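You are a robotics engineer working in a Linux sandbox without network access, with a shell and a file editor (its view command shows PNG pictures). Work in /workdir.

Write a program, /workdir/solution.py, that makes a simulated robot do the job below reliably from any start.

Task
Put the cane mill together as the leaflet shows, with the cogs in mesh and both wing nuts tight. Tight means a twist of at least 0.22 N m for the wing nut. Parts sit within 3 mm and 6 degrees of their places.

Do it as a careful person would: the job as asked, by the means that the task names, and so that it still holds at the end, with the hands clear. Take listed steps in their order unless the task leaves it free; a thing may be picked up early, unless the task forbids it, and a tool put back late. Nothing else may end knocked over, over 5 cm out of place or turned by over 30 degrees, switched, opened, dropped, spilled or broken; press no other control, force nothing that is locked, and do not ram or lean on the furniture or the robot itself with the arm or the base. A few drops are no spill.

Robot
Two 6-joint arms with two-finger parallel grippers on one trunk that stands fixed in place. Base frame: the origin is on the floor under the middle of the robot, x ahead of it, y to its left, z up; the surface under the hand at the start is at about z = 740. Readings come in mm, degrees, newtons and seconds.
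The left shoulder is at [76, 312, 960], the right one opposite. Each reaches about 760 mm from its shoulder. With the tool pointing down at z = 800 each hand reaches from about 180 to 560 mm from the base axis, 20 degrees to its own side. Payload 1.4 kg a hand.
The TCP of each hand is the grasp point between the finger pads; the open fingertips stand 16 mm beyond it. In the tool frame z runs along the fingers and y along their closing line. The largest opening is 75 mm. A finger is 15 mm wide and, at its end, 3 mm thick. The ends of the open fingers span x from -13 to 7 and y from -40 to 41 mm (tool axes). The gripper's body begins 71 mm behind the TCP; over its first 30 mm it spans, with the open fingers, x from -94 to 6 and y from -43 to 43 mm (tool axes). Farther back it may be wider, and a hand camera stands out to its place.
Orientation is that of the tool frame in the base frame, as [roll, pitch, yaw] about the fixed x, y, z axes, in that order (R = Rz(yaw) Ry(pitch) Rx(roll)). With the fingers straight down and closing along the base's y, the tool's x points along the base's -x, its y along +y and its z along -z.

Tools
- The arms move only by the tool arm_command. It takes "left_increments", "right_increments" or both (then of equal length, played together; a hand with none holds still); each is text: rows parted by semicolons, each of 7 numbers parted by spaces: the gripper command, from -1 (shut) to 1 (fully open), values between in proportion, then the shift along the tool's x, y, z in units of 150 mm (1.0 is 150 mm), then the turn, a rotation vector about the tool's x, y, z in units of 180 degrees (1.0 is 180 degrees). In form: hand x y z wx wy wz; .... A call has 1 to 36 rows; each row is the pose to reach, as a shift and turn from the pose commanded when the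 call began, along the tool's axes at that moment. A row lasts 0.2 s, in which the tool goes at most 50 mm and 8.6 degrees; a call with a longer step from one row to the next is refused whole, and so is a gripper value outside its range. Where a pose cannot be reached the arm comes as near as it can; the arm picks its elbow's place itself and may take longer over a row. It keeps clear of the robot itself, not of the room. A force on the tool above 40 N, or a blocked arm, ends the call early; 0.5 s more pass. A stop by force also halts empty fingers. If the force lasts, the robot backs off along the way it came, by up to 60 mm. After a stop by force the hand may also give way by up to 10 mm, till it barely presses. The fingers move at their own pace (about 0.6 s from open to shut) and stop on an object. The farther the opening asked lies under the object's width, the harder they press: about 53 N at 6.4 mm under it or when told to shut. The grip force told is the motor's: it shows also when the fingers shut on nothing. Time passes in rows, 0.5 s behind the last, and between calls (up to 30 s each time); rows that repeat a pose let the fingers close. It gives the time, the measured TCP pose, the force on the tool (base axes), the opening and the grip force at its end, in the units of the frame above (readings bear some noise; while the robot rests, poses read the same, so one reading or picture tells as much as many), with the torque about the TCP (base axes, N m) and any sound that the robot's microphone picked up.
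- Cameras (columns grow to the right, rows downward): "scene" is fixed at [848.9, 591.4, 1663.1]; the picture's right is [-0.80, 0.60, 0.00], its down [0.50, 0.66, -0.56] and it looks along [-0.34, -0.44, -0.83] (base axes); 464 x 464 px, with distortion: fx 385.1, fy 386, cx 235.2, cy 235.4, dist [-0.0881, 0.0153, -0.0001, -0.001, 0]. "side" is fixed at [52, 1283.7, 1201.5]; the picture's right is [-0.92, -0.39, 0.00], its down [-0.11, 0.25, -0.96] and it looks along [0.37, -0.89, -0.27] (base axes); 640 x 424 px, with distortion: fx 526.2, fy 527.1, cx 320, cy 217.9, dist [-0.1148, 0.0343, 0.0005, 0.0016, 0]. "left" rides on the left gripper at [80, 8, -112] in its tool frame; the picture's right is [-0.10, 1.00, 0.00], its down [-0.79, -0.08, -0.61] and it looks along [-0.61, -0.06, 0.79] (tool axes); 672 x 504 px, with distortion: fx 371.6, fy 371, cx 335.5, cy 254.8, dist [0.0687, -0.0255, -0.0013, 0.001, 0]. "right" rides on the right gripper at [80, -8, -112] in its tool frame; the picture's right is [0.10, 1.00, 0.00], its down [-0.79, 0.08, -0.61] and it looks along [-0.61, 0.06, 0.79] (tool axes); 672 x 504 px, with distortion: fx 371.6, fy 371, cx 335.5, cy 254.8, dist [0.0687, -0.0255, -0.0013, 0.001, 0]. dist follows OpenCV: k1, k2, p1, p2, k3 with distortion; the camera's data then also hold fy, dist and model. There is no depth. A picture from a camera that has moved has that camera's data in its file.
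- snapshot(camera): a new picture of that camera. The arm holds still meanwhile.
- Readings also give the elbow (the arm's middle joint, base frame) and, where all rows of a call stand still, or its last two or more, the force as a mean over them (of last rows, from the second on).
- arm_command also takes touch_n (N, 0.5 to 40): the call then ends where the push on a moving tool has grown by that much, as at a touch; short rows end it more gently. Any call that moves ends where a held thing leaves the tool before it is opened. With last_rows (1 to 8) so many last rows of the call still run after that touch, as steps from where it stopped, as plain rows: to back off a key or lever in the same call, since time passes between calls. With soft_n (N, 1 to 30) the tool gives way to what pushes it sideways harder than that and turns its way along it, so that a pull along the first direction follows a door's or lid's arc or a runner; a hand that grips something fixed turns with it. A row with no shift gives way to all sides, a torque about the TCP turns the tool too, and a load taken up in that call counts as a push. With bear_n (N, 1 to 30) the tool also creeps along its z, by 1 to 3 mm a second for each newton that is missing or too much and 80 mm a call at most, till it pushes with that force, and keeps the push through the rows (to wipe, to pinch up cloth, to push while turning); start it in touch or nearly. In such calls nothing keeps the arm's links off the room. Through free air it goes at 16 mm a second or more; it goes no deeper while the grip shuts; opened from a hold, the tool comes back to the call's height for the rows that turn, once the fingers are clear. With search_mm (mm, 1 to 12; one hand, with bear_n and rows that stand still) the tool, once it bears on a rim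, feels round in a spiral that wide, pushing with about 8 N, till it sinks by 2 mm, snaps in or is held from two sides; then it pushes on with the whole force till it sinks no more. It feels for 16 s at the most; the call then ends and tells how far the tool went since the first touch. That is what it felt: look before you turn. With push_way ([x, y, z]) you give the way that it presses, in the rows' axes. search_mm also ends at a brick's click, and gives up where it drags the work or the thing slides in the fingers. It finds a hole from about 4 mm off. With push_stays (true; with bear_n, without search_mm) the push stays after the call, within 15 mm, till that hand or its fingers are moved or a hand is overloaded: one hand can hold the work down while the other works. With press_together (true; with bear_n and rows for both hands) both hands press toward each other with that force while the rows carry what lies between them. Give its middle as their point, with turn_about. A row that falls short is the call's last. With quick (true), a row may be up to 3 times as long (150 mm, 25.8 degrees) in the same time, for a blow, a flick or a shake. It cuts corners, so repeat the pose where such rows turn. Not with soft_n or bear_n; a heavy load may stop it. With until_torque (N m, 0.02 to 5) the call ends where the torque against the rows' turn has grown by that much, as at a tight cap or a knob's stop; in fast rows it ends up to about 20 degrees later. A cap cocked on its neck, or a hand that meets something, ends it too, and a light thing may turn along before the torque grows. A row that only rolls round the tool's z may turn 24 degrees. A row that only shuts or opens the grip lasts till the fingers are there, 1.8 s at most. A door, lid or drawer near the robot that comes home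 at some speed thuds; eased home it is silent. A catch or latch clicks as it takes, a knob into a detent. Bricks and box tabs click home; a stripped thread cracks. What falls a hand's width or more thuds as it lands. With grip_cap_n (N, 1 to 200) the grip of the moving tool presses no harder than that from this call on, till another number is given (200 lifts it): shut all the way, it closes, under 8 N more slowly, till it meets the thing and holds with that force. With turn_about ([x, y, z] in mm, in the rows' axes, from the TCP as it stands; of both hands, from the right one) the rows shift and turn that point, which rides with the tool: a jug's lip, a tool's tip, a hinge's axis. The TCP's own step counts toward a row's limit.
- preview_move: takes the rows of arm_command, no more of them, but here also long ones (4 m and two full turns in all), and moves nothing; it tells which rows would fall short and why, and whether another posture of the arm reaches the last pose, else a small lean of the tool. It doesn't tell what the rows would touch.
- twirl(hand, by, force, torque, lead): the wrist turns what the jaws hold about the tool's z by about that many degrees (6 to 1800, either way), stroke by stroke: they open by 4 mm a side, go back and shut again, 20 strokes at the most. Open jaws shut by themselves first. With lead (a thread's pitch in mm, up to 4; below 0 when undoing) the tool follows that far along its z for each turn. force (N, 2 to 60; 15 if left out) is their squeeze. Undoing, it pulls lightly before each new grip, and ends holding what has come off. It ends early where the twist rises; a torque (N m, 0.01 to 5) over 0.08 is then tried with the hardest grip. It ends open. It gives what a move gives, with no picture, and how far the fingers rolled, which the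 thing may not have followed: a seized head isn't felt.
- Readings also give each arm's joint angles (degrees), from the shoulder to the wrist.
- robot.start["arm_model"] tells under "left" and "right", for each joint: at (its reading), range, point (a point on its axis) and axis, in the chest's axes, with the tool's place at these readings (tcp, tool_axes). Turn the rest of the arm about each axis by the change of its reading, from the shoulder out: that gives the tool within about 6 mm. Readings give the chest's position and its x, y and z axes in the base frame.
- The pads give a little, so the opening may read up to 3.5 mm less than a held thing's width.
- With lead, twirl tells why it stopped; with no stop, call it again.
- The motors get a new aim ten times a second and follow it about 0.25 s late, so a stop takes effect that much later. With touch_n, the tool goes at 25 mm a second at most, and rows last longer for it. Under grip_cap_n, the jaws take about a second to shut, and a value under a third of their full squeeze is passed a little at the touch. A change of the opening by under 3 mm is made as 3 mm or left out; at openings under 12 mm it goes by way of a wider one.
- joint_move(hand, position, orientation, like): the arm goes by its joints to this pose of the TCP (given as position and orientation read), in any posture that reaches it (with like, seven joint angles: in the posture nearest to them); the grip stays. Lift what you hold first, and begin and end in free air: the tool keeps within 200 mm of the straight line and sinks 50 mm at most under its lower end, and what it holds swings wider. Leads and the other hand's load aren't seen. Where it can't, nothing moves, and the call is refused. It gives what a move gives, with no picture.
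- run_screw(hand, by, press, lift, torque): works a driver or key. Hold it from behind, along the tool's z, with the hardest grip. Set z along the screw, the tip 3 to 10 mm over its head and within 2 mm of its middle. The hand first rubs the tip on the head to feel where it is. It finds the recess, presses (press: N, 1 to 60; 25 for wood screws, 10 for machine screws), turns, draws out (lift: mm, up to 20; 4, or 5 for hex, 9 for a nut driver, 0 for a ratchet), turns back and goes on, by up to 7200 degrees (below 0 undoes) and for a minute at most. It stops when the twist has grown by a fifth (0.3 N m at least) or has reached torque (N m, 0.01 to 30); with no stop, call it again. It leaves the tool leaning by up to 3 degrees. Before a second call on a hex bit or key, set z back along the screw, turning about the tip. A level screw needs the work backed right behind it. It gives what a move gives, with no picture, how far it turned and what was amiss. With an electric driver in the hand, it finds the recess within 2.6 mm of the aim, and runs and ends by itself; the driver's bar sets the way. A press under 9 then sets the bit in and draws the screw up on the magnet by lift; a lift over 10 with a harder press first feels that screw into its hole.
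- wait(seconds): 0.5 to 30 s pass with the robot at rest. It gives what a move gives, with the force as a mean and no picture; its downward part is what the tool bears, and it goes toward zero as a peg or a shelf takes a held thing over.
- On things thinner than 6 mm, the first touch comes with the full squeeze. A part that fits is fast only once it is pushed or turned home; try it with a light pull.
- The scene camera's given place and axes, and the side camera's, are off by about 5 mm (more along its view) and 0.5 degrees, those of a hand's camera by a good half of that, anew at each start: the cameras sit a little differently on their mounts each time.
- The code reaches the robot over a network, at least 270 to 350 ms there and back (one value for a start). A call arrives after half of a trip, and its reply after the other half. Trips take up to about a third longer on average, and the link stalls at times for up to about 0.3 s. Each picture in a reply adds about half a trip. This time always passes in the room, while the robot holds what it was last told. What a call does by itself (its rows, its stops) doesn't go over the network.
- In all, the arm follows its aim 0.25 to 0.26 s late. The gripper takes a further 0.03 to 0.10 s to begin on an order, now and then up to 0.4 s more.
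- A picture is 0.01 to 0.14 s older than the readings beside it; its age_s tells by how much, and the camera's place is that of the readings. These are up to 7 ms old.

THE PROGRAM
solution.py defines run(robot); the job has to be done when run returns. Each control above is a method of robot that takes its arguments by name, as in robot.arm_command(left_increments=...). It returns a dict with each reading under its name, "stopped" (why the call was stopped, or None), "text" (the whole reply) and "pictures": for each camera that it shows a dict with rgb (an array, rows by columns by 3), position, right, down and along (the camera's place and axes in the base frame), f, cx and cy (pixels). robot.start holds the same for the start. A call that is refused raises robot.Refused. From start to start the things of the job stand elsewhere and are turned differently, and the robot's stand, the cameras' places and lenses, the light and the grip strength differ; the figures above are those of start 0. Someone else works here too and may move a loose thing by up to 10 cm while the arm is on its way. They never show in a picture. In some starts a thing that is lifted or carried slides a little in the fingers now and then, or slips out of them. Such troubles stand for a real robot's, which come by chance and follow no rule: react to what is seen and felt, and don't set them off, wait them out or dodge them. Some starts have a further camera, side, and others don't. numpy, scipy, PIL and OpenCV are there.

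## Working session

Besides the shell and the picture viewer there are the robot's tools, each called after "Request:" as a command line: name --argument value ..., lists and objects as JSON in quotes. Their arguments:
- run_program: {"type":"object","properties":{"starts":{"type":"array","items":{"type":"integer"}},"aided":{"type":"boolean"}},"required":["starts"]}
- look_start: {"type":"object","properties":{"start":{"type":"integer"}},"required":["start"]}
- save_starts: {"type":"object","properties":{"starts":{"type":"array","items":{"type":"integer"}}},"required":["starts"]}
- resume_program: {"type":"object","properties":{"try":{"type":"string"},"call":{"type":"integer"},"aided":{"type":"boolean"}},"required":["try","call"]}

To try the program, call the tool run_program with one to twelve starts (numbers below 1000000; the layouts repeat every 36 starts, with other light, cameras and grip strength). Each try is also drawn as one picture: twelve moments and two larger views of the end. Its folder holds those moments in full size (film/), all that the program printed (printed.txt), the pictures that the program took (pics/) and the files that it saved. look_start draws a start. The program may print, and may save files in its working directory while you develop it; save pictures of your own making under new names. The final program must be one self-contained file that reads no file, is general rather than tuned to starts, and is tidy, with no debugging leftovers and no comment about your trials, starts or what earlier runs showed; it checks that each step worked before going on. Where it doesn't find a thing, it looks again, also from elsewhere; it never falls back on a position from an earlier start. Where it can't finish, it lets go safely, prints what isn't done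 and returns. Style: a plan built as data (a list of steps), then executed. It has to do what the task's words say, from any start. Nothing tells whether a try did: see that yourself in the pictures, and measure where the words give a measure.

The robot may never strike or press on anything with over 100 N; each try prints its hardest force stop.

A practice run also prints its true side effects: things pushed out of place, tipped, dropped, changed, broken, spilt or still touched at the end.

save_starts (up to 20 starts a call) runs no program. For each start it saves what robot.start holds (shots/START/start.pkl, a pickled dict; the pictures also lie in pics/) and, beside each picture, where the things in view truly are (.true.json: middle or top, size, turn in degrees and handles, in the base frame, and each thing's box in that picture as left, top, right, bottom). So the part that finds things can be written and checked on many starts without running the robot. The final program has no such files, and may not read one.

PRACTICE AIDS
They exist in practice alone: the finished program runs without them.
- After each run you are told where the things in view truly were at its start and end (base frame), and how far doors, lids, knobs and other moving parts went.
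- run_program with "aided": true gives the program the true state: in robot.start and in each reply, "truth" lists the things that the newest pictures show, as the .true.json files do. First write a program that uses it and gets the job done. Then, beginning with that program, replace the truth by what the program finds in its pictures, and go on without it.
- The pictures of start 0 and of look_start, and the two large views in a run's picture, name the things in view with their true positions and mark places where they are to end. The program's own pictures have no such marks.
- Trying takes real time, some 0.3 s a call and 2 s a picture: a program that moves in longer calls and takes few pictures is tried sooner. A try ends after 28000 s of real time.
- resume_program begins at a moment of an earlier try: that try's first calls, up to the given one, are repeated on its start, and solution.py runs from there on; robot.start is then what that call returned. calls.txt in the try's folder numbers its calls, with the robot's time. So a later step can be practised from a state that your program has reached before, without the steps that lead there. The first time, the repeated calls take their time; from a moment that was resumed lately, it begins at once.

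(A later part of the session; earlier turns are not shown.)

Request:
run_program --starts '[201,214,227,240]'

```text
start 201: the program ran to its end; ended at 2348 s after 992 calls; force stops 0; side effects: none; picture: runs/033_start201/film.png
truly, at the start (base frame, mm): brass bush middle [457.0, 367.0, 749.0], turned -124.0 degrees; brass bush middle [566.0, 364.0, 749.0], turned -66.0 degrees; brass bush middle [665.0, 367.0, 749.0], turned -78.0 degrees; brass bush middle [398.0, 348.0, 749.0], turned -107.0 degrees; brass bush middle [542.0, 428.0, 749.0], turned -100.0 degrees; brass bush middle [651.0, 459.0, 749.0], turned -84.0 degrees; long drive roller middle [577.0, 280.0, 819.0], turned -87.0 degrees; side roller middle [489.0, 275.0, 803.0], turned -87.0 degrees; side roller middle [665.0, 285.0, 803.0], turned -87.0 degrees; mill post middle [452.0, 505.0, 781.0], turned -91.0 degrees; mill post middle [556.0, 489.0, 781.0], turned -56.0 degrees; green top beam middle [469.0, -158.0, 749.0], turned 0.0 degrees; cane guide middle [671.0, -379.0, 771.0], turned -78.0 degrees; juice strainer middle [526.0, -353.0, 752.0], turned -84.0 degrees; red crank middle [583.0, -241.0, 761.0], turned -16.0 degrees; crank grip middle [581.0, -426.0, 763.0], turned -52.0 degrees
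truly, at the end (base frame, mm): brass bush middle [520.0, 92.0, 773.0], turned -154.0 degrees; brass bush middle [519.0, -12.0, 774.0], turned -94.0 degrees; brass bush middle [520.0, 39.0, 873.0], turned -128.0 degrees; brass bush middle [520.0, 40.0, 774.0], turned -148.0 degrees; brass bush middle [520.0, -11.0, 873.0], turned -138.0 degrees; brass bush middle [519.0, 92.0, 873.0], turned -125.0 degrees; long drive roller middle [520.0, 39.0, 841.0], turned -90.0 degrees; side roller middle [519.0, -11.0, 824.0], turned -106.0 degrees; side roller middle [520.0, 93.0, 824.0], turned -107.0 degrees; mill post middle [520.0, 153.0, 815.0], turned -88.0 degrees; mill post middle [521.0, -71.0, 815.0], turned -92.0 degrees; green top beam middle [520.0, 40.0, 865.0], turned 90.0 degrees; cane guide middle [476.0, 14.0, 805.0], turned -90.0 degrees; juice strainer middle [466.0, 87.0, 776.0], turned -34.0 degrees; red crank middle [519.0, -20.0, 916.0], turned -90.0 degrees; crank grip middle [519.0, -81.0, 927.0], turned -19.0 degrees
right wing nut tight: it holds a twist that reads 0.52 N m
left wing nut tight: it holds a twist that reads 0.53 N m
The cane mill is together.

start 214: the program ran to its end; ended at 2432 s after 1014 calls; force stops 2, the hardest at 40 N; side effects: none; picture: runs/033_start214/film.png
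truly, at the start (base frame, mm): brass bush middle [393.0, 357.0, 749.0], turned -73.0 degrees; brass bush middle [498.0, 371.0, 749.0], turned -114.0 degrees; brass bush middle [590.0, 342.0, 749.0], turned -120.0 degrees; brass bush middle [382.0, 418.0, 749.0], turned -83.0 degrees; brass bush middle [467.0, 437.0, 749.0], turned -107.0 degrees; brass bush middle [617.0, 428.0, 749.0], turned -70.0 degrees; long drive roller middle [472.0, 260.0, 819.0], turned -84.0 degrees; side roller middle [385.0, 251.0, 803.0], turned -84.0 degrees; side roller middle [560.0, 270.0, 803.0], turned -84.0 degrees; mill post middle [378.0, 518.0, 781.0], turned -127.0 degrees; mill post middle [643.0, 496.0, 781.0], turned -53.0 degrees; green top beam middle [543.0, -173.0, 749.0], turned 5.0 degrees; cane guide middle [697.0, -358.0, 771.0], turned -77.0 degrees; juice strainer middle [536.0, -325.0, 752.0], turned -92.0 degrees; red crank middle [561.0, -267.0, 761.0], turned 0.0 degrees; crank grip middle [494.0, -454.0, 763.0], turned -91.0 degrees
truly, at the end (base frame, mm): brass bush middle [519.0, 92.0, 873.0], turned -101.0 degrees; brass bush middle [520.0, 40.0, 774.0], turned -154.0 degrees; brass bush middle [519.0, -12.0, 873.0], turned -138.0 degrees; brass bush middle [520.0, -12.0, 773.0], turned -119.0 degrees; brass bush middle [519.0, 92.0, 774.0], turned -147.0 degrees; brass bush middle [520.0, 39.0, 873.0], turned -108.0 degrees; long drive roller middle [520.0, 39.0, 841.0], turned -90.0 degrees; side roller middle [519.0, 93.0, 824.0], turned -106.0 degrees; side roller middle [519.0, -11.0, 824.0], turned -105.0 degrees; mill post middle [520.0, 153.0, 815.0], turned 180.0 degrees; mill post middle [521.0, -72.0, 815.0], turned -90.0 degrees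; green top beam middle [519.0, 39.0, 865.0], turned 90.0 degrees; cane guide middle [476.0, 14.0, 805.0], turned -89.0 degrees; juice strainer middle [466.0, 86.0, 776.0], turned -41.0 degrees; red crank middle [520.0, -19.0, 917.0], turned -90.0 degrees; crank grip middle [520.0, -81.0, 928.0], turned -42.0 degrees
right wing nut tight: it holds a twist that reads 0.57 N m
left wing nut tight: it holds a twist that reads 0.56 N m
middle upper bush: the bush is not to be seen in its place
The cane mill is together.

start 227: the program ran to its end; ended at 2473 s after 1028 calls; force stops 0; side effects: none; picture: runs/033_start227/film.png
truly, at the start (base frame, mm): brass bush middle [429.0, 361.0, 749.0], turned -55.0 degrees; brass bush middle [508.0, 346.0, 749.0], turned -97.0 degrees; brass bush middle [698.0, 334.0, 749.0], turned -57.0 degrees; brass bush middle [576.0, 332.0, 749.0], turned -100.0 degrees; brass bush middle [673.0, 426.0, 749.0], turned -72.0 degrees; brass bush middle [621.0, 398.0, 749.0], turned -68.0 degrees; long drive roller middle [488.0, 236.0, 819.0], turned -95.0 degrees; side roller middle [401.0, 243.0, 803.0], turned -95.0 degrees; side roller middle [576.0, 229.0, 803.0], turned -95.0 degrees; mill post middle [507.0, 481.0, 781.0], turned -116.0 degrees; mill post middle [588.0, 461.0, 781.0], turned -59.0 degrees; green top beam middle [490.0, -162.0, 749.0], turned 1.0 degrees; cane guide middle [671.0, -346.0, 771.0], turned -121.0 degrees; juice strainer middle [577.0, -318.0, 752.0], turned -63.0 degrees; red crank middle [411.0, -244.0, 761.0], turned -8.0 degrees; crank grip middle [510.0, -409.0, 763.0], turned -101.0 degrees
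truly, at the end (base frame, mm): brass bush middle [519.0, 92.0, 773.0], turned -86.0 degrees; brass bush middle [520.0, 40.0, 774.0], turned -136.0 degrees; brass bush middle [519.0, 92.0, 873.0], turned -76.0 degrees; brass bush middle [520.0, -11.0, 773.0], turned -44.0 degrees; brass bush middle [520.0, 40.0, 873.0], turned -102.0 degrees; brass bush middle [519.0, -11.0, 873.0], turned -107.0 degrees; long drive roller middle [520.0, 40.0, 841.0], turned -90.0 degrees; side roller middle [519.0, -11.0, 824.0], turned -107.0 degrees; side roller middle [519.0, 92.0, 824.0], turned -106.0 degrees; mill post middle [521.0, -72.0, 815.0], turned -179.0 degrees; mill post middle [520.0, 153.0, 815.0], turned -90.0 degrees; green top beam middle [520.0, 41.0, 865.0], turned 90.0 degrees; cane guide middle [476.0, 14.0, 805.0], turned -90.0 degrees; juice strainer middle [466.0, 86.0, 776.0], turned -23.0 degrees; red crank middle [520.0, -19.0, 917.0], turned -90.0 degrees; crank grip middle [520.0, -80.0, 928.0], turned -63.0 degrees
beam: the beam does not go into its place
right wing nut tight: it holds a twist that reads 0.51 N m
left wing nut tight: it holds a twist that reads 0.51 N m
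The cane mill is together.

start 240: the program ran to its end; ended at 3716 s after 990 calls; force stops 0; side effects: none; picture: runs/033_start240/film.png
truly, at the start (base frame, mm): brass bush middle [472.0, 368.0, 749.0], turned -87.0 degrees; brass bush middle [675.0, 249.0, 749.0], turned -77.0 degrees; brass bush middle [619.0, 367.0, 749.0], turned -117.0 degrees; brass bush middle [374.0, 432.0, 749.0], turned -84.0 degrees; brass bush middle [498.0, 429.0, 749.0], turned -86.0 degrees; brass bush middle [534.0, 366.0, 749.0], turned -69.0 degrees; long drive roller middle [490.0, 268.0, 819.0], turned -78.0 degrees; side roller middle [404.0, 251.0, 803.0], turned -78.0 degrees; side roller middle [576.0, 286.0, 803.0], turned -78.0 degrees; mill post middle [485.0, 480.0, 781.0], turned -92.0 degrees; mill post middle [607.0, 488.0, 781.0], turned -115.0 degrees; green top beam middle [540.0, -159.0, 749.0], turned 10.0 degrees; cane guide middle [616.0, -351.0, 771.0], turned -83.0 degrees; juice strainer middle [521.0, -348.0, 752.0], turned -96.0 degrees; red crank middle [584.0, -258.0, 761.0], turned 13.0 degrees; crank grip middle [620.0, -419.0, 763.0], turned -97.0 degrees
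truly, at the end (base frame, mm): brass bush middle [519.0, 40.0, 773.0], turned -130.0 degrees; brass bush middle [675.0, 249.0, 749.0], turned -77.0 degrees; brass bush middle [619.0, 367.0, 749.0], turned -117.0 degrees; brass bush middle [519.0, 92.0, 773.0], turned -125.0 degrees; brass bush middle [498.0, 429.0, 749.0], turned -86.0 degrees; brass bush middle [520.0, -11.0, 773.0], turned -103.0 degrees; long drive roller middle [519.0, 41.0, 840.0], turned -89.0 degrees; side roller middle [519.0, 93.0, 824.0], turned -105.0 degrees; side roller middle [520.0, -11.0, 824.0], turned -103.0 degrees; mill post middle [520.0, -71.0, 815.0], turned -90.0 degrees; mill post middle [521.0, 152.0, 815.0], turned -90.0 degrees; green top beam middle [520.0, 40.0, 865.0], turned 90.0 degrees; cane guide middle [476.0, 14.0, 805.0], turned -91.0 degrees; juice strainer middle [466.0, 85.0, 776.0], turned -48.0 degrees; red crank middle [584.0, -258.0, 761.0], turned 13.0 degrees; crank grip middle [620.0, -419.0, 763.0], turned -97.0 degrees
beam: the beam has slipped out of the fingers
right wing nut: the wing nut is not where it was
right wing nut: the wing nut has not stayed where it was set down
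right wing nut: the wing nut is not where it was
right wing nut: the wing nut is nowhere to be seen
right wing nut: the wing nut is nowhere to be seen
right wing nut: the wing nut is nowhere to be seen
right wing nut: the wing nut is nowhere to be seen
Giving up: the step 'right wing nut' keeps failing
Not done: right wing nut, right wing nut tight, left wing nut, left wing nut tight, right upper bush, middle upper bush, left upper bush, crank, crank square, grip, crank still square
```

```bash
cd /workdir/runs/033_start240; ls; ls pics | wc -l; cat printed.txt; head -5 calls.txt; wc -l calls.txt
```

```text
calls.txt
film
film.png
pics
printed.txt
solution.py
776
beam: the beam has slipped out of the fingers
right wing nut: the wing nut is not where it was
right wing nut: the wing nut has not stayed where it was set down
right wing nut: the wing nut is not where it was
right wing nut: the wing nut is nowhere to be seen
right wing nut: the wing nut is nowhere to be seen
right wing nut: the wing nut is nowhere to be seen
right wing nut: the wing nut is nowhere to be seen
Giving up: the step 'right wing nut' keeps failing
Not done: right wing nut, right wing nut tight, left wing nut, left wing nut tight, right upper bush, middle upper bush, left upper bush, crank, crank square, grip, crank still square
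1 7.3 s arm_command
2 7.6 s snapshot
3 11.6 s arm_command
4 11.9 s snapshot
5 17.4 s arm_command
990 calls.txt
```

View /workdir/runs/033_start240/film.png

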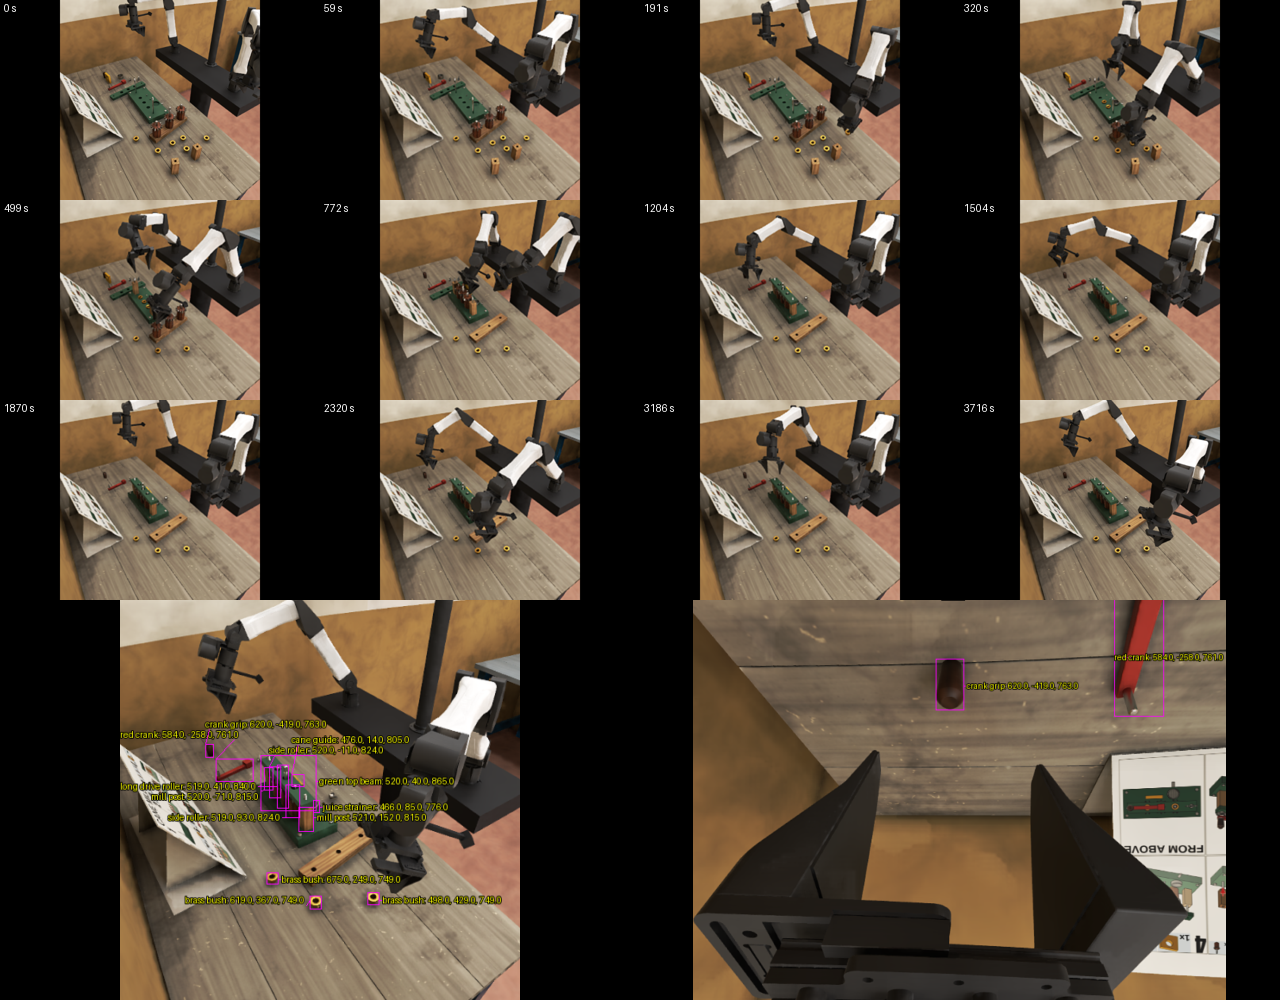

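```bash
cd /workdir/runs/033_start240; ls pics | head -6; ls film; awk '$2>1080 && $2<2000' calls.txt | awk '{printf "%s:%s:%s ", $1,$2,substr($4,1,4)}' | fold -w 200; cat /workdir/dev/vw.py; wc -l /workdir/src/*
```

```text
000_left.json
000_left.png
000_right.json
000_right.png
000_scene.json
000_scene.png
00_0s.png
01_59s.png
02_191s.png
03_320s.png
04_499s.png
05_772s.png
06_1204s.png
07_1504s.png
08_1870s.png
09_2320s.png
10_3186s.png
11_3716s.png
429:1083.4:arm_ 430:1083.8:snap 431:1089.8:arm_ 432:1094.8:arm_ 433:1095.2:snap 434:1099.9:arm_ 435:1100.2:snap 436:1112.3:arm_ 437:1112.7:snap 438:1120.4:arm_ 439:1125.4:arm_ 440:1125.8:snap 441:1129
.8:arm_ 442:1130.1:snap 443:1142.8:arm_ 444:1143.1:snap 445:1148.4:arm_ 446:1148.7:snap 447:1158.9:arm_ 448:1164.4:arm_ 449:1164.7:snap 450:1169.8:arm_ 451:1170.1:snap 452:1184.3:arm_ 453:1184.6:snap 
454:1194.3:arm_ 455:1198.4:arm_ 456:1198.7:snap 457:1203.6:arm_ 458:1203.9:snap 459:1222.3:arm_ 460:1222.7:snap 461:1226.7:arm_ 462:1227.0:snap 463:1243.7:arm_ 464:1244.0:snap 465:1249.0:arm_ 466:1249
.3:snap 467:1262.8:arm_ 468:1266.3:arm_ 469:1266.6:snap 470:1277.9:arm_ 471:1278.2:snap 472:1285.2:arm_ 473:1285.5:snap 474:1299.0:arm_ 475:1302.7:arm_ 476:1303.0:snap 477:1307.5:arm_ 478:1307.8:snap 
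479:1327.4:arm_ 480:1327.7:snap 481:1330.7:arm_ 482:1331.1:snap 483:1348.7:arm_ 484:1349.0:snap 485:1352.8:arm_ 486:1353.1:snap 487:1372.1:arm_ 488:1376.7:arm_ 489:1377.0:snap 490:1383.7:arm_ 491:1389
.6:arm_ 492:1389.9:snap 493:1395.8:arm_ 494:1396.1:snap 495:1416.8:arm_ 496:1417.1:snap 497:1426.3:arm_ 498:1429.9:arm_ 499:1430.2:snap 500:1433.5:arm_ 501:1433.8:snap 502:1453.2:arm_ 503:1453.5:snap 
504:1457.6:arm_ 505:1457.9:snap 506:1472.4:arm_ 507:1472.7:snap 508:1481.9:arm_ 509:1482.2:snap 510:1485.0:arm_ 511:1485.4:snap 512:1504.1:arm_ 513:1504.4:snap 514:1508.3:arm_ 515:1508.6:snap 516:1528
.4:arm_ 517:1528.7:snap 518:1532.8:arm_ 519:1533.2:snap 520:1549.3:arm_ 521:1549.6:snap 522:1555.8:arm_ 523:1556.1:snap 524:1565.2:arm_ 525:1565.5:snap 526:1572.6:arm_ 527:1573.0:snap 528:1575.2:arm_ 
529:1575.6:snap 530:1590.6:arm_ 531:1594.5:arm_ 532:1594.9:snap 533:1601.3:arm_ 534:1601.6:snap 535:1609.5:arm_ 536:1614.1:arm_ 537:1614.4:snap 538:1617.3:arm_ 539:1617.6:snap 540:1630.2:arm_ 541:1630
.6:snap 542:1634.9:arm_ 543:1635.2:snap 544:1649.8:arm_ 545:1653.5:arm_ 546:1653.9:snap 547:1658.5:arm_ 548:1658.8:snap 549:1676.9:arm_ 550:1680.2:arm_ 551:1680.5:snap 552:1688.5:arm_ 553:1692.6:arm_ 
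554:1693.0:snap 555:1697.5:arm_ 556:1697.9:snap 557:1712.2:arm_ 558:1712.5:snap 559:1719.4:arm_ 560:1722.2:arm_ 561:1722.6:snap 562:1726.9:arm_ 563:1727.2:snap 564:1747.7:arm_ 565:1748.1:snap 566:1758
.1:arm_ 567:1762.4:arm_ 568:1762.8:snap 569:1769.0:arm_ 570:1769.4:snap 571:1783.3:arm_ 572:1783.7:snap 573:1787.5:arm_ 574:1787.8:snap 575:1809.7:arm_ 576:1810.0:snap 577:1820.7:arm_ 578:1821.0:snap 
579:1824.8:arm_ 580:1825.1:snap 581:1844.8:arm_ 582:1845.1:snap 583:1854.5:arm_ 584:1854.8:snap 585:1860.5:arm_ 586:1860.8:snap 587:1869.7:arm_ 588:1871.8:arm_ 589:1872.1:snap 590:1880.1:arm_ 591:1880
.4:snap 592:1884.2:arm_ 593:1884.6:snap 594:1904.9:arm_ 595:1905.3:snap 596:1915.0:arm_ 597:1915.3:snap 598:1920.5:arm_ 599:1920.8:snap 600:1936.4:arm_ 601:1936.7:snap 602:1942.8:arm_ 603:1943.1:snap 
604:1948.0:arm_ 605:1948.3:snap 606:1963.4:arm_ 607:1966.3:arm_ 608:1966.6:snap 609:1969.9:arm_ 610:1970.2:snap 611:1987.7:arm_ 612:1991.8:arm_ 613:1992.1:snap from lib import *
D=load(sys.argv[1]);calls=[int(c) for c in sys.argv[2].split(',')];size=int(sys.argv[3]) if len(sys.argv)>3 else 448;ims=[]
for c in calls:
    e=min(D['views'],key=lambda e:abs(e['call']-c));v=getview(D,e);T=things_of(e['things'] or [])
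    im=overlay(v,T,s=size/672) if T and len(sys.argv)<5 else cv2.resize(v.rgb[:,:,::-1],None,fx=size/672,fy=size/672,interpolation=cv2.INTER_AREA);cv2.putText(im,str(e['call']),(4,16),0,.5,(0,255,255),1);ims.append(im)
n=max(1,1400//size);ims+=[0*ims[0]]*(-len(ims)%n if len(ims)>n else 0)
cv2.imwrite('m0.png',np.vstack([np.hstack(ims[i:i+n]) for i in range(0,len(ims),n)]))
   103 /workdir/src/a_head.py
   167 /workdir/src/b_solids.py
   133 /workdir/src/c_models.py
   178 /workdir/src/d_vision.py
   109 /workdir/src/e_fit.py
   346 /workdir/src/f_arm.py
   142 /workdir/src/g_find.py
   257 /workdir/src/h_cell.py
   269 /workdir/src/i_survey.py
   272 /workdir/src/j_grasp.py
   139 /workdir/src/k_put.py
   164 /workdir/src/l_relay.py
   106 /workdir/src/m_nut.py
    90 /workdir/src/y_plan.py
  2475 total
```

```bash
cd /workdir/src; cat y_plan*
```

```text
# ---------------------------------------------------------------------------------- the plan

LEFT, MIDDLE, RIGHT = HOLES
LEFT_ROD, RIGHT_ROD = RODS
PLAN = [
    Step("strainer", fit_part, "strainer", upright(*RECESS, -9.8), 9.8, let_go=4),
    Step("left lower bush", fit_part, "bush", upright(LEFT, 0, -10.5), 10.5, let_go=4),
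    Step("middle lower bush", fit_part, "bush", upright(MIDDLE, 0, -10.5), 10.5, let_go=4),
    Step("right lower bush", fit_part, "bush", upright(RIGHT, 0, -10.5), 10.5, let_go=4),
    Step("right post", fit_part, "post", upright(RIGHT_ROD, 0, 0), 114),
    Step("left post", fit_part, "post", upright(LEFT_ROD, 0, 0), 114),
    Step("right roller", fit_part, "side roller", upright(RIGHT, 0, -7.2, 15), 14.7, ("right lower bush",)),
    Step("drive roller", fit_part, "drive roller", upright(MIDDLE, 0, -7.2), 14.7, ("middle lower bush",),
         via=(-9, 0, 0)),
    Step("left roller", fit_part, "side roller", upright(LEFT, 0, -7.2, 15), 14.7, ("left lower bush",),
         via=(-7, 0, 0)),
    Step("left post square", square_up, "post", upright(LEFT_ROD, 0, 0), onto=("left post",), hands=("left",)),
    Step("right post square", square_up, "post", upright(RIGHT_ROD, 0, 0), onto=("right post",), hands=("right",)),
    Step("guide", fit_part, "guide", upright(26, -44, 0), 10),
    Step("beam", fit_part, "beam", upright(0, 0, 82), 32, via=(0, 0, 56)),
    Step("right wing nut", fit_part, "wing nut", upright(RIGHT_ROD, 0, 107.5, 160), 6.5, twist=90, hands=("right",)),
    Step("right wing nut tight", tighten, "wing nut", upright(RIGHT_ROD, 0, 100),
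         onto=("right wing nut",), hands=("right",)),
    Step("left wing nut", fit_part, "wing nut", upright(LEFT_ROD, 0, 107.5, 115), 6.5, twist=90, hands=("left",)),
    Step("left wing nut tight", tighten, "wing nut", upright(LEFT_ROD, 0, 100),
         onto=("left wing nut",), hands=("left",)),
    Step("right upper bush", fit_part, "bush", upright(RIGHT, 0, 89.5), 15.5, ("right roller", "beam"), let_go=4),
    Step("middle upper bush", fit_part, "bush", upright(MIDDLE, 0, 89.5), 48.5, ("drive roller", "beam"), let_go=4),
    Step("left upper bush", fit_part, "bush", upright(LEFT, 0, 89.5), 15.5, ("left roller", "beam"), let_go=4),
    Step("crank", fit_crank, "crank", upright(MIDDLE, 0, 123.3), 14.7, ("drive roller",)),
    Step("crank square", square_up, "crank", upright(MIDDLE, 0, 123.3), onto=("crank",), hands=("right",), rock=5),
    Step("grip", fit_part, "grip", upright(PIN, 0, 131.5), 31, ("crank",)),
    Step("crank still square", square_up, "crank", upright(MIDDLE, 0, 123.3), onto=("crank", "grip"), hands=("right",)),
]


def undone(cell):
    return [step for step in PLAN if step.name not in cell.built]


def carry_out(cell, step):
    """Tries one step. After a trouble it frees the hands; a step whose part has gone astray counts as not done."""
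    try:
        if any(arm.held for arm in cell.arms.values()):
            raise Trouble("a hand is not free")
        find_missing(cell)
        cell.built[step.name] = step.work(cell, step)
    except (Trouble, cell.robot.Refused) as trouble:
        print(f"{step.name}: {trouble}")
        if isinstance(trouble, Lost):
            cell.things.remove(trouble.thing)
            cell.missing.append(trouble.thing)
            cell.built = {name: thing for name, thing in cell.built.items() if thing is not trouble.thing}
        free_hands(cell)


def assemble(cell):
    """Works through the plan, always at its first step that is not done."""
    tries = collections.Counter()
    while undone(cell):
        step = undone(cell)[0]
        tries[step.name] += 1
        if tries[step.name] > 7:
            raise Trouble(f"the step '{step.name}' keeps failing")
        note(step.name)
        carry_out(cell, step)
        checkpoint(step.name)


def free_hands(cell):
    for arm in cell.arms.values():
        with contextlib.suppress(Trouble, cell.robot.Refused):
            if arm.held:
                set_aside(cell, arm)
            cell.withdraw(arm)


def run(robot):
    cell = Cell(robot)
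    try:
        survey(cell)
        assemble(cell)
    except (Trouble, robot.Refused, ArithmeticError, ValueError) as trouble:
        print(f"Giving up: {trouble}")
    free_hands(cell)
    for arm in cell.arms.values():
        with contextlib.suppress(Trouble, robot.Refused):
            cell.park(arm)
    left_over = ", ".join(step.name for step in undone(cell))
    print(f"Not done: {left_over}" if left_over else "The cane mill is together.")
```

```bash
cd /workdir/src; cat h_cell.py i_survey.py
```

```text
# ------------------------------------------------------------------------------ the workplace

LANDMARKS = ("post", "guide", "beam")
CAMERA_DOUBT = vec(3, 3, 3, 0.5, 0.5, 0.5)      # how far a hand's camera may be from where its arm tells


class Cell:
    """Both arms and all that stands on the table: safe ways to move, and looking at things."""

    def __init__(self, robot):
        self.robot, self.things, self.missing, self.bed, self.built = robot, [], [], None, {}
        self.dice = np.random.default_rng(0)
        left, right = Arm(robot, "left"), Arm(robot, "right")
        self.arms, left.mate, right.mate = {"left": left, "right": right}, right, left

    def nearest(self, point):
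        return self.arms["left" if point[1] > 0 else "right"]

    def loose(self, kind):
        """The things of this kind that are not built in yet."""
        return [thing for thing in self.things if thing.kind == kind and not thing.seat]

    def besides(self, *things):
        return [thing for thing in self.things if thing not in things]

    def landmarks(self):
        return [self.bed] + [thing for thing in self.things if thing.seat and thing.kind in LANDMARKS]

    def clearances(self, arm, postures, obstacles=None, opening=None, load=None, tips=True):
        """For each posture, how near the arm and its load come to the obstacles (40 mm at the most).

        Without tips, the ends of the fingers count as 6 mm higher: they may come close to what is under them.
        """
        balls = [arm.balls(posture, arm.width if opening is None else opening, load) for posture in postures]
        centres, radii = np.array([ball[0] for ball in balls]), balls[0][1]
        if not tips:
            for ball, posture in zip(centres, postures):
                ends = np.linalg.norm(ball - arm.tool_at(posture).p, axis=1) < 55
                ball[ends, 2] = np.maximum(ball[ends, 2], ball[ends, 2].min() + 6)
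        gaps = np.minimum(centres[..., 2] - radii - TABLE, 40)
        reach = (radii + 40)[:, None]
        low, high = centres - reach, centres + reach
        lowest, highest = low.min((0, 1)), high.max((0, 1))
        for thing in self.besides(arm.held) + arm.mate.limbs() if obstacles is None else obstacles:
            corners = thing.pose(thing.model.corners)
            least, most = corners.min(0), corners.max(0)
            if (lowest < most).all() and (highest > least).all():
                near = (low < most).all(2) & (high > least).all(2)
                apart = thing.model.gaps(thing.pose.inv()(centres[near])) - np.broadcast_to(radii, near.shape)[near]
                gaps[near] = np.minimum(gaps[near], apart)
        return gaps.min(1)

    def way_out(self, arm, pose, opening=None):
        """The nearest pose with room all round, from which a straight slide leads to this one."""
        load, things = arm.load(), self.besides(arm.held)
        shifts = [vec(0, 0, rise) for rise in (0, 15, 30, 50, 75)]
        shifts += [rot_z(turned) @ vec(aside, 0, rise) for turned in range(0, 360, 45)
                   for aside, rise in ((18, 12), (36, 12), (56, 15))]
        found = []
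        for shift in sorted(shifts, key=lambda shift: norm(shift * (1.3, 1.3, 1))):
            if arm.room(pose.shifted(shift)) > -2:
                postures = [arm.posture_for(pose.shifted(share * shift)) for share in np.linspace(0, 1, 5)]
                gaps = self.clearances(arm, postures, things, opening, load)
                if gaps.min() > min(gaps[0], 6) - 1:
                    found.append((gaps[-1] - 0.05 * norm(shift), shift))
                    if gaps[-1] > 16:
                        break
        return pose.shifted(best_of(found)[1]) if found else pose

    def route(self, arm, goal, margin, opening):
        """The corners of a short way to the goal posture that keeps this far from everything, or None."""
        load, ends = arm.load(), np.array([arm.posture, goal])
        end_places = np.array([arm.tool_at(end).p for end in ends])
        end_gaps = self.clearances(arm, ends, None, opening, load)

        def free(postures):
            away = np.linalg.norm([arm.tool_at(posture).p - end_places for posture in postures], axis=2)
            needed = np.minimum((end_gaps - 3 + away * margin / 200).min(1), margin)
            return self.clearances(arm, postures, None, opening, load) >= needed

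        @functools.lru_cache(None)
        def clear(i, j):
            count = 3 + int(np.abs((corners[j] - corners[i]) * (9, 9, 7, 4, 3, 2)).sum() / 16)
            postures = np.linspace(corners[i], corners[j], count)
            return all(free(some).all()
                       for some in (postures[count // 2::count], postures[::3], postures[1::3], postures[2::3]))

        shifts = [(0, 0, 30), (0, 0, 70), (0, 0, 130), (-70, 0, 20), (-70, 0, 90),
                  (0, -50 * arm.side, 60), (0, 50 * arm.side, 60)]
        corners = [*ends, *[arm.posture_for(arm.tool_at(end).shifted(shift)) for end in ends for shift in shifts]]
        corners += [ends[0] + share * (goal - ends[0]) + (0, -back, bend, level * (back - bend), 0, 0)
                    for share, level in ((0, 1), (0.3, 0.6), (0.5, 0.6), (0.7, 0.6), (1, 1))
                    for back, bend in ((8, 0), (18, 4), (30, 14), (45, 22))]
        corners += [corner + self.dice.normal(0, (10, 8, 12, 20, 15, 25)) for corner in corners * (margin < 20) * 2]
        corners = np.clip(corners, np.minimum(LOWEST, ends.min(0)), np.maximum(HIGHEST, ends.max(0)))
        if clear(0, 1):
            return corners[1:2]
        efforts = np.abs((corners[:, None] - corners) * (1.4, 1.6, 1.2, 1, 1, 1)).max(2) + 6
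        efforts[:, ~free(corners)] = np.inf
        for _ in range(600):
            before, way = dijkstra(efforts, indices=0, return_predecessors=True)[1], [1]
            if before[1] < 0:
                break
            while way[0]:
                way.insert(0, before[way[0]])
            blocked = next((leg for leg in zip(way, way[1:]) if not clear(*leg)), None)
            if blocked is None:
                return corners[way[1:]]
            efforts[blocked] = np.inf
        return None

    def withdraw(self, arm):
        """Slides the hand out to where it has room."""
        for _ in range(3):
            out = self.way_out(arm, arm.tool)
            if norm(out.p - arm.tool.p) < 1:
                break
            arm.slide(out, 50, learn=False)

    def make_way(self, arm, poses):
        """Sends the other arm off if it is where this one has to go."""
        postures, other = [arm.posture_for(pose) for pose in poses], arm.mate
        free = self.clearances(arm, postures, [], load=arm.load())
        if (self.clearances(arm, postures, other.limbs(), load=arm.load()) < np.minimum(free, 30)).any():
            self.park(other)

    def move(self, arm, pose, margins=(24, 14), **options):
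        """Takes the hand to the pose round all that is in the way; tells whether there was a way."""
        self.withdraw(arm)
        arm.fix, arm.watching = Pose(), False
        for margin in margins:
            corners = self.route(arm, arm.posture_for(pose), margin, max(arm.width, options.get("opening", 0)))
            if corners is not None:
                stopped = arm.travel(corners, pace=0.8 if arm.held else 1.0, **options)
                if stopped:
                    raise Trouble(f"the {arm.name} arm was stopped: {stopped}")
                return True
        return False

    def go(self, arm, pose, **options):
        """The same, with the other arm sent off if need be."""
        self.make_way(arm, [pose])
        if not self.move(arm, pose, (24,), **options):
            self.park(arm.mate)
            if not self.move(arm, pose, (24, 14, 8), **options):
                raise Trouble(f"there is no clear way for the {arm.name} arm")

    def park(self, arm):
        """Takes the arm out of the other one's way."""
        if arm.side * arm.tool.p[1] < 330:
            self.move(arm, Pose((370, 400 * arm.side, TABLE + 230), aimed(0, 5)), (24, 14, 8))
        arm.watching = False

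    def picture(self, arm):
        """A new view from this hand, in which the other arm is known to hide things."""
        view = arm.snapshot()
        view.screens += [(limb.model, view.pose.inv() @ limb.pose, 3) for limb in arm.mate.limbs()]
        return view

    def face(self, arm, point, distance, pitch, swing=0.0):
        """A view of the point, as nearly from this distance and side as is safe."""
        self.park(arm.mate)
        changes = itertools.product((0, 20, -20, 45, -45), (0, 10, -10, 20, 35), (0, 0.15, 0.3, 0.6, -0.2))
        for more_swing, more_pitch, farther in sorted(changes, key=lambda c: norm(np.multiply(c, (1, 1.5, 120)))):
            pose = arm.facing(point, distance * (1 + farther), pitch + more_pitch, swing + more_swing)
            if arm.room(pose) > 2 and self.clearances(arm, [arm.posture_for(pose)], opening=75)[0] > 25:
                self.go(arm, pose, opening=arm.opening if arm.held else 75, rest=2)
                return self.look(arm)[0] if self.bed else self.picture(arm)
        raise Trouble(f"the {arm.name} camera cannot get a view")

    def watch(self, arm, poses, sights):
        """Places the other hand's camera where it shows the sights (things) while this arm goes to the poses."""
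        eye = arm.mate
        limbs = [limb for pose in [*poses, arm.tool] for limb in arm.limbs(arm.posture_for(pose))]
        scene, view = self.besides(arm.held) + limbs[:3], View(eye.first_picture)
        view.screens = [(hand_model(75), eye.mount.inv(), 1.5)]
        middle = np.mean([thing.pose(thing.model.middle) for thing in sights], 0)
        own_sight = (poses[0] @ arm.mount).p - middle

        def worth(pose):
            view.pose = pose @ eye.mount
            seen = [sum(visible_edges(view, thing, scene)[2].sum() for thing in things) + 2
                    for things in [self.landmarks(), *zip(sights)]]
            sight = view.pose.p - middle
            crossing = min(norm(np.cross(sight, own_sight)) / norm(sight) / norm(own_sight), 0.85)
            return crossing * np.exp(np.log(seen).mean()) / norm(sight) ** 2

        def clear(pose):
            return self.clearances(eye, [eye.posture_for(pose)], self.things + limbs, 75)[0] > 35

        places = [eye.facing(middle - lower * UP, distance, pitch, swing)
                  for distance in (230, 270, 320, 380) for lower in (0, 0.3 * (middle[2] - self.bed.pose.p[2]))
                  for pitch in range(5, 60, 10) for swing in (-60, -40, -20, 0, 20, 40, 60)]
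        ranked = sorted((pose for pose in places if eye.room(pose) > 3), key=worth, reverse=True)
        best = next(filter(clear, ranked), None)
        if best is None:
            self.park(eye)
        elif not (eye.watching and clear(eye.tool) and worth(eye.tool) > 0.9 * worth(best)):
            eye.watching = self.move(eye, best, opening=75, rest=2)

    def look(self, arm, unsure=()):
        """Takes pictures at the mill and corrects by them the poses of the hands and of the held thing.

        Also corrects those of the unsure things, each within its spread.
        """
        arms, held = [arm] + [arm.mate] * arm.mate.watching, arm.held
        views = [self.picture(one) for one in arms]
        if held:
            held.pose = arm.tool @ arm.grasp
        for one, view in zip(arms, views):
            find_camera(view, self.landmarks(), self.things)
            one.correct(view)
        spreads = {view: loose(*CAMERA_DOUBT) for view in views} | dict(unsure)
        marks = self.landmarks() + [thing for thing in unsure if thing.kind not in LANDMARKS]
        if held:
            held.pose = arm.tool @ arm.grasp
            find_held(views, held, marks, self.things, spreads, arm.tool)
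        else:
            fit(views, marks, self.things, spreads, (2, 1.5, 1, 1))
        for one, view in zip(arms, views):
            one.correct(view)
        if held:
            arm.grasp = arm.tool.inv() @ held.pose
        return views


def find_camera(view, marks, scene):
    """Fits a view's pose to the landmarks; unless they show well at once, it also starts from askew."""
    start, found = view.pose, []
    for askew in itertools.product((0, -1, 1), (0, -1, 1), (0,)):
        view.pose = start @ Pose(R=turn(askew))
        fit([view], marks, scene, {view: loose(*CAMERA_DOUBT)}, (6, 5, 4, 3, 2, 1.5, 1))
        supports, counts = np.array([edge_support([view], mark, scene) for mark in marks]).T
        support = supports @ counts / (counts.sum() + 10)
        found.append((support - 0.004 * norm(view.pose.minus(start) / CAMERA_DOUBT) ** 2, view.pose))
        if found[0][0] > 0.62 or counts.sum() < 25:
            break
    view.pose = best_of(found)[1]


def find_held(views, thing, marks, scene, spreads, tool):
    """Fits the views together with a thing in the first one's hand, which may have slid or swung in the fingers."""
    lever, across, found = thing.pose.p - tool.p, tool.R[:, 1], []
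    slides = hinged(block_diag(np.c_[UP, np.cross(across, UP)], across[:, None]), lever)
    spreads = spreads | {thing: hinged(loose(1.2, 0.5, 1.2, 0.3, 1.5, 1, axes=tool.R), lever)}
    starts = {owner: owner.pose for owner in spreads}
    for drop, reach, swing in ((0, 0, 0), (0, 2, 4), (3, 6, 9), (18, 10, 9)):
        set_poses(starts | {thing: starts[thing].shifted(-drop * UP)})
        if reach:
            search(views, thing, scene, slides * (reach, 1 + reach / 4, swing), (6, 4, 2))
        fit(views, marks + [thing], scene, spreads, (4, 3, 3, 2, 2, 1.5, 1, 1, 1), thing)
        support = np.mean([edge_support([view], thing, scene)[0] for view in views])
        found.append((support - 0.03 * (reach > 0) - 0.03 * (drop > 0), {owner: owner.pose for owner in spreads}))
        if found[0][0] > 0.6:
            break
    note("slide", tuple(pair[0] for pair in found))
    set_poses(best_of(found)[1])
# -------------------------------------------------------------------------- the first survey

def rough_bed(views):
    """The bed's pose, from the green that the views show at the height of its top."""
    spacing = 3.0
    xs, ys = np.arange(200, 900, spacing), np.arange(-450, 450, spacing)
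    grid = np.stack([*np.meshgrid(xs, ys, indexing="ij"), np.full((len(xs), len(ys)), TABLE + BED_HEIGHT)], -1)
    votes = np.zeros(grid.shape[:2], np.float32)
    for view in views:
        seen = view.shows(grid.reshape(-1, 3)).reshape(votes.shape)
        votes += seen * (sample(view.likeness("bed"), view.project(grid)[0]) - 0.4)
    patch = np.stack(np.meshgrid(*[np.arange(-60, 61) * spacing] * 2, [-1.0], indexing="ij"), -1).reshape(-1, 3)
    found = []
    for yaw in np.arange(-140, -39, 2.0):
        gaps = MODELS["bed"].gaps(patch @ rot_z(yaw)).reshape(121, 121)
        stencil = (1.0 * (gaps < 0) - 0.5 * ((gaps > 6) & (gaps < 24))).astype(np.float32)
        match = cv2.filter2D(votes, -1, stencil / (gaps < 0).sum(), borderType=cv2.BORDER_CONSTANT)
        found.append((match.max(), *grid[np.unravel_index(match.argmax(), match.shape)], yaw))
    score, *spot = max(found)
    return upright(*spot), score


def sight_bed(view):
    """The bed's pose in the camera's frame and how exactly the view tells it, or None."""
    rough = rough_bed([view])[0]
    for along in (0, -25, -50, -75, 25, 50):
        bed = Thing("bed", rough @ upright(along, 0, 0))
        scope = np.c_[loose(14, 14, 0, 5, 5, 4), np.r_[0.06 * (bed.pose.p - view.pose.p), 0, 0, 0]]
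        search([view], bed, [], scope, (10, 10, 6, 6, 4, 4))
        fit([view], [bed], [], {bed: loose(6, 6, 6, 3, 3, 2)}, (5, 4, 4, 3, 3, 2))
        told = fit([view], [bed], [], {bed: loose(6, 6, 6, 3, 3, 2)}, (3, 2, 1.5, 1, 1, 1))[bed]
        support, count = edge_support([view], bed, [])
        if support > 0.7 and count > 100:
            return view.pose.inv() @ bed.pose, told
    return None


def calibrate(arms, sightings, bed):
    """Finds both arms' errors and the bed's pose from sightings (arm, posture, seen pose, told)."""
    size = len(USUAL_ERRORS)

    def unpack(amounts):
        errors = {arm: USUAL_ERRORS + ERROR_SIZES * amounts[k * size:][:size] for k, arm in enumerate(arms)}
        return errors, bed.nudged(loose(30, 30, 0, 0, 0, 5) @ amounts[-3:])

    weights = []
    for arm, posture, _, told in sightings:
        places, axes, _ = chain(posture)
        play = np.vstack([np.radians(lever_rates(places + arm.shoulder, axes, bed.p)), axes.T]) * PLAY
        doubt = 4 * np.linalg.inv(told + 1e-3 * np.eye(6)) + play @ play.T + np.diag([0.1] * 3 + [0.002] * 3)
        weights.append(np.linalg.inv(np.linalg.cholesky(doubt)))

    def misses(amounts):
        errors, pose = unpack(amounts)
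        found = [weight @ (arm.tool_at(posture, errors[arm]) @ arm.mount @ seen).minus(pose)
                 for (arm, posture, seen, _), weight in zip(sightings, weights)]
        return np.concatenate([miss / (1 + (miss / 3) ** 2) ** 0.25 for miss in found] + [amounts])

    best = least_squares(misses, np.zeros(len(arms) * size + 3), ftol=1e-4)
    errors, pose = unpack(best.x)
    for arm in arms:
        arm.errors = errors[arm]
    return pose


def get_bearings(cell):
    """Finds the bed and, by looking at it from several sides, the errors of both arms."""
    unknown = Model(box((280, 900), (-650, 650), (0, 155)), box((680, 950), (-350, 450), (0, 290)))
    cell.things = [Thing("unknown", Pose((0, 0, TABLE)), unknown)]
    for arm in cell.arms.values():
        arm.find_mount()
        if arm.tool.p[2] < TABLE + 200:
            arm.travel([arm.posture + (0, -12, 0, 12, 0, 0)])
        cell.park(arm)
    pose, score = rough_bed([View(picture) for picture in cell.robot.start["pictures"].values()])
    if score < 0.3:
        pose = upright(500, 0, TABLE + BED_HEIGHT, -90)
    sightings, views = [], []
    for arm in cell.arms.values():
        count = 0
        for distance, pitch, swing, aside in ((360, 5, 15, 0), (260, 25, -20, 0), (270, 12, 50, 0), (380, 10, 0, 90),
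                                              (380, 10, 0, -90), (300, 20, 20, 0), (300, 0, -10, 0)):
            view = cell.face(arm, pose((aside, -30, 0)), distance, pitch, swing * arm.side)
            views.append((arm, view, arm.stand))
            sighting = sight_bed(view)
            if sighting:
                sightings.append((arm, arm.stand, *sighting))
                pose = calibrate(list(cell.arms.values()), sightings, pose)
                count += 1
            if count == 3:
                break
        else:
            raise Trouble("the bed is not to be seen")
        for ahead, aside, pitch in ((700, 330, 22), (600, 370, 12), (500, 300, 4), (400, 380, -5), (340, 300, -10)):
            views.append((arm, cell.face(arm, vec(ahead, aside * arm.side, TABLE), 360, pitch), arm.stand))
        cell.park(arm)
    for arm, view, posture in views:
        view.pose = arm.tool_at(posture) @ arm.mount
    cell.bed = Thing("bed", pose)
    cell.things = [cell.bed]
    return [view for _, view, _ in views]


# What lies on the table, in the order in which it is looked for: kind, number, height of its foot.
STOCK = (("side roller", 3, 6), ("post", 2, 0), ("beam", 1, 0), ("guide", 1, 0), ("crank", 1, 0), ("grip", 1, 0),
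         ("strainer", 1, 0), ("bush", 6, 0), ("wing nut", 2, 0))


def find_leaflet(views, bed):
    """The leaflet behind the bed, by the outline within which the views are whiter than just outside."""
    rim, middle = MODELS["leaflet"].edges(UP)[0][::2], np.mean(SHEET, 0)
    pairs, dice = middle + np.multiply.outer((0.96, 1.08), rim - middle), np.random.default_rng(0)
    whites = [view.tints() @ np.float32([-1, 1, 1]) for view in views]
    best = vec(bed.pose.p[0] + 210, bed.pose.p[1], -90)
    for count, scope in ((5000, 1), (1000, 0.25), (400, 0.07)):
        tries = best + scope * dice.uniform(-1, 1, (count, 3)) * (90, 220, 20)
        points = np.array([upright(x, y, TABLE, yaw)(pairs) for x, y, yaw in tries])
        scores = np.zeros(count)
        for view, white in zip(views, whites):
            inner, outer = sample(white, view.project(points)[0]).swapaxes(0, 1)
            scores += (np.clip(inner - outer, -0.3, 0.3) * (inner > 0.1) * view.frames(points[:, 1])).sum(1)
        best = tries[scores.argmax()]
    leaflet = Thing("leaflet", upright(*best[:2], TABLE, best[2]))
    fit(views, [leaflet], [bed], {leaflet: loose(5, 5, 0, 0, 0, 1)}, (6, 4, 3, 2))
    return leaflet


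def find_rack(rollers):
    """The rack in which the rollers stand in a row."""
    places = np.array([roller.pose.p[:2] for roller in rollers])
    along = np.linalg.svd(places - places.mean(0))[2][0]
    return Thing("rack", upright(*places.mean(0), TABLE, np.degrees(np.arctan2(*along[::-1]))))


def find_drive(cell, views):
    """Tells the drive roller by the longer end of its shaft."""
    end = Model(Round(5.5, 118, 145, weights=(0, 1, 0)))

    def length(roller):
        supports = []
        for view in sorted(views, key=lambda view: -visibility(view, Thing("end", roller.pose, end), cell.things))[:3]:
            thing = Thing("side roller", roller.pose)
            pin_down(view, thing, cell.besides(roller), 6, 15)
            thing = Thing("end", thing.pose, end)
            fit([view], [thing], [], {thing: loose(1, 1, 0, 0, 0, 0)}, (2, 1.5, 1))
            supports.append(edge_support([view], thing, [])[0])
        return np.mean(supports)

    drive = max(cell.loose("side roller"), key=length)
    drive.kind, drive.model = "drive roller", MODELS["drive roller"]
    return drive


def find_square(cell, roller):
    """Finds how the square end of the drive roller is turned, which its teeth leave open."""
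    top, others, spins = roller.pose((0, 0, 110)), cell.besides(roller), (0, 30, -30)
    supports = np.zeros(len(spins))
    for count, swing in enumerate((-25, 20, -5, 45)):
        view = cell.face(cell.nearest(top), top, 180, 25, swing + cell.dice.uniform(-8, 8))
        seen = Thing(roller.kind, roller.pose)
        pin_down(view, seen, others, 5, 8, DEPTHS[:3])
        for k, spin in enumerate(spins):
            square = Thing("square", seen.pose @ upright(0, 0, 0, spin), Model(SQUARE_END))
            fit([view], [square], others, {square: loose(1, 1, 1.5, 0, 0, 3)}, (4, 3, 2, 1.5, 1, 1))
            supports[k] += edge_support([view], square, others)[0]
        note("square end", tuple(supports), seen.pose.minus(roller.pose))
        if count and np.diff(np.sort(supports))[-1] > 0.2:
            break
    roller.pose = roller.pose @ upright(0, 0, 0, spins[supports.argmax()] + seen.pose.minus(roller.pose)[5])


def survey(cell):
    """Finds the bed and all the parts, looking from more places while any is missing."""
    views = get_bearings(cell)
    cell.things.append(find_leaflet(views[::2], cell.bed))
    for kind, count, foot in STOCK:
        cell.things += detect(views, kind, upright(0, 0, foot), cell.things, count, 2 * count + 12, 0.33)
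        cell.missing += [Thing(kind, None) for _ in range(count - len(cell.loose(kind)))]
        if kind == "side roller":
            find_missing(cell)
            cell.things.append(find_rack(cell.loose(kind)))
    find_missing(cell)
    find_square(cell, find_drive(cell, views))


# ------------------------------------------------------------- looking for what has gone astray

def likely_lies(views, thing, scene):
    """Poses in all stances and turns, at the thing's place and at the strongest patch of its colour near by."""
    body = thing.model.body
    middle = thing.pose(body.middle)
    for stance in STANCES[thing.kind]:
        peaks = [pose(body.middle) for pose in colour_peaks(views, thing.kind, stance, scene)[:3]]
        peaks = [peak for peak in peaks if norm(peak - middle) < 130][:1]
        spins = range(0, PERIODS.get(thing.kind, 30) if abs(stance.R[2, 2]) > 0.99 else 360, 30)
        spots = [middle] + [peak for peak in peaks if norm((peak - middle)[:2]) > 10]
        for spot, spin in itertools.product(spots, spins):
            pose = upright(0, 0, ground(scene, spot[None])[0], spin) @ stance
            yield pose.shifted((spot - pose(body.middle)) * (1, 1, 0))


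def find_lie(views, thing, scene):
    """Finds in which stance, or how askew, a thing lies about its place; returns how well two views show it."""
    second, starts = views[1].pose, list(likely_lies(views, thing, scene))

    def attempt(start, shift, askew, bonus=0.0):
        thing.pose, views[1].pose = start, second
        if shift:
            search(views, thing, scene, loose(shift, shift, 4 + 8 * askew, 12 * askew, 12 * askew, 15), (10, 6, 4, 2))
        fit(views, [thing], scene, {thing: loose(3, 3, 3, *[1 + 6 * askew] * 2, 6), views[1]: loose(2, 2, 2, 0, 0, 0)},
            (6, 4, 3, 2, 1.5, 1, 1))
        shown = np.mean([confirmation(view, thing, scene) + 0.6 * overlap(view, thing, scene)
                         - 0.4 * wrong_cog(view, thing)
                         for view in views])
        return shown - clash(thing, scene) * (not bonus) - 0.06 * askew + bonus, thing.pose

    known = thing.pose
    found = [attempt(known, 0, 0, 0.03), attempt(known, 12, 1)]
    found += [attempt(start, 12, askew) for start in starts for askew in (0, 1)]
    best, period = best_of(found)[1], PERIODS.get(thing.kind, 0)
    for flip, spin in itertools.product((0, 180), {0, period / 3, 2 * period / 3}):
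        found.append(attempt(best @ Pose().turned_about(thing.model.body.middle, rot_x(flip) @ rot_z(spin)), 0, 1))
    merit, thing.pose = best_of(found)
    note("examined", thing.kind, round(merit, 2), thing.pose.p, thing.pose.tilt, thing.pose.R[:, 2], *[(f[0] * 100, round(f[1].tilt)) for f in sorted(found, key=lambda f: -f[0])[1:5] + found[-3:]])
    return merit


def examine(cell, thing):
    """Looks at a thing from near and from two sides and finds how it lies; tells whether it is there at all."""
    middle = thing.pose(thing.model.body.middle)
    views = [cell.face(cell.nearest(middle), middle, 170 + thing.model.radius, pitch,
                       swing + cell.dice.uniform(-15, 15))
             for pitch, swing in ((5, -30), (25, 30))]
    return find_lie(views, thing, cell.besides(thing)) > 0.52


def candidates(cell, lost):
    """Things that may be the lost one: where it last was or may have dropped into, round about, all over the table."""
    near, views, refuted = (lost.pose or cell.bed.pose).p[:2], [], []
    for pose in lost.haunts or [lost.pose] * bool(lost.pose):
        if norm(pose.p[:2] - near) < 30:
            yield Thing(lost.kind, pose)
    spots = sorted(itertools.product((380, 640), (-430, -150, 150, 430)), key=lambda spot: norm(spot - near))
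    for spot in [near, (near + lost.haunts[0].p[:2]) / 2 if lost.haunts else near, *spots, *spots]:
        point = vec(*spot, TABLE)
        views.append(cell.face(cell.nearest(point), point, 330, 5, cell.dice.uniform(-40, 40)))
        found = [thing for stance in STANCES[lost.kind]
                 for thing in detect(views[-2:], lost.kind, stance, cell.things + refuted, 1, 6, 0.25)]
        note("sought", point, *[(thing.support, *thing.pose.p, thing.pose.tilt) for thing in found])
        for thing in sorted(found, key=lambda thing: -thing.support):
            if not clash(thing, [cell.bed] + refuted):
                refuted.append(Thing(thing.kind, thing.pose))
                yield thing


def find_missing(cell):
    """Finds each part that has gone astray or has not been seen yet."""
    while cell.missing:
        for thing in candidates(cell, cell.missing[0]):
            cell.things.append(thing)
            with contextlib.suppress(Trouble):
                if examine(cell, thing):
                    break
            cell.things.remove(thing)
        else:
            raise Trouble(f"the {cell.missing[0].kind} is nowhere to be seen")
        del cell.missing[0]
```

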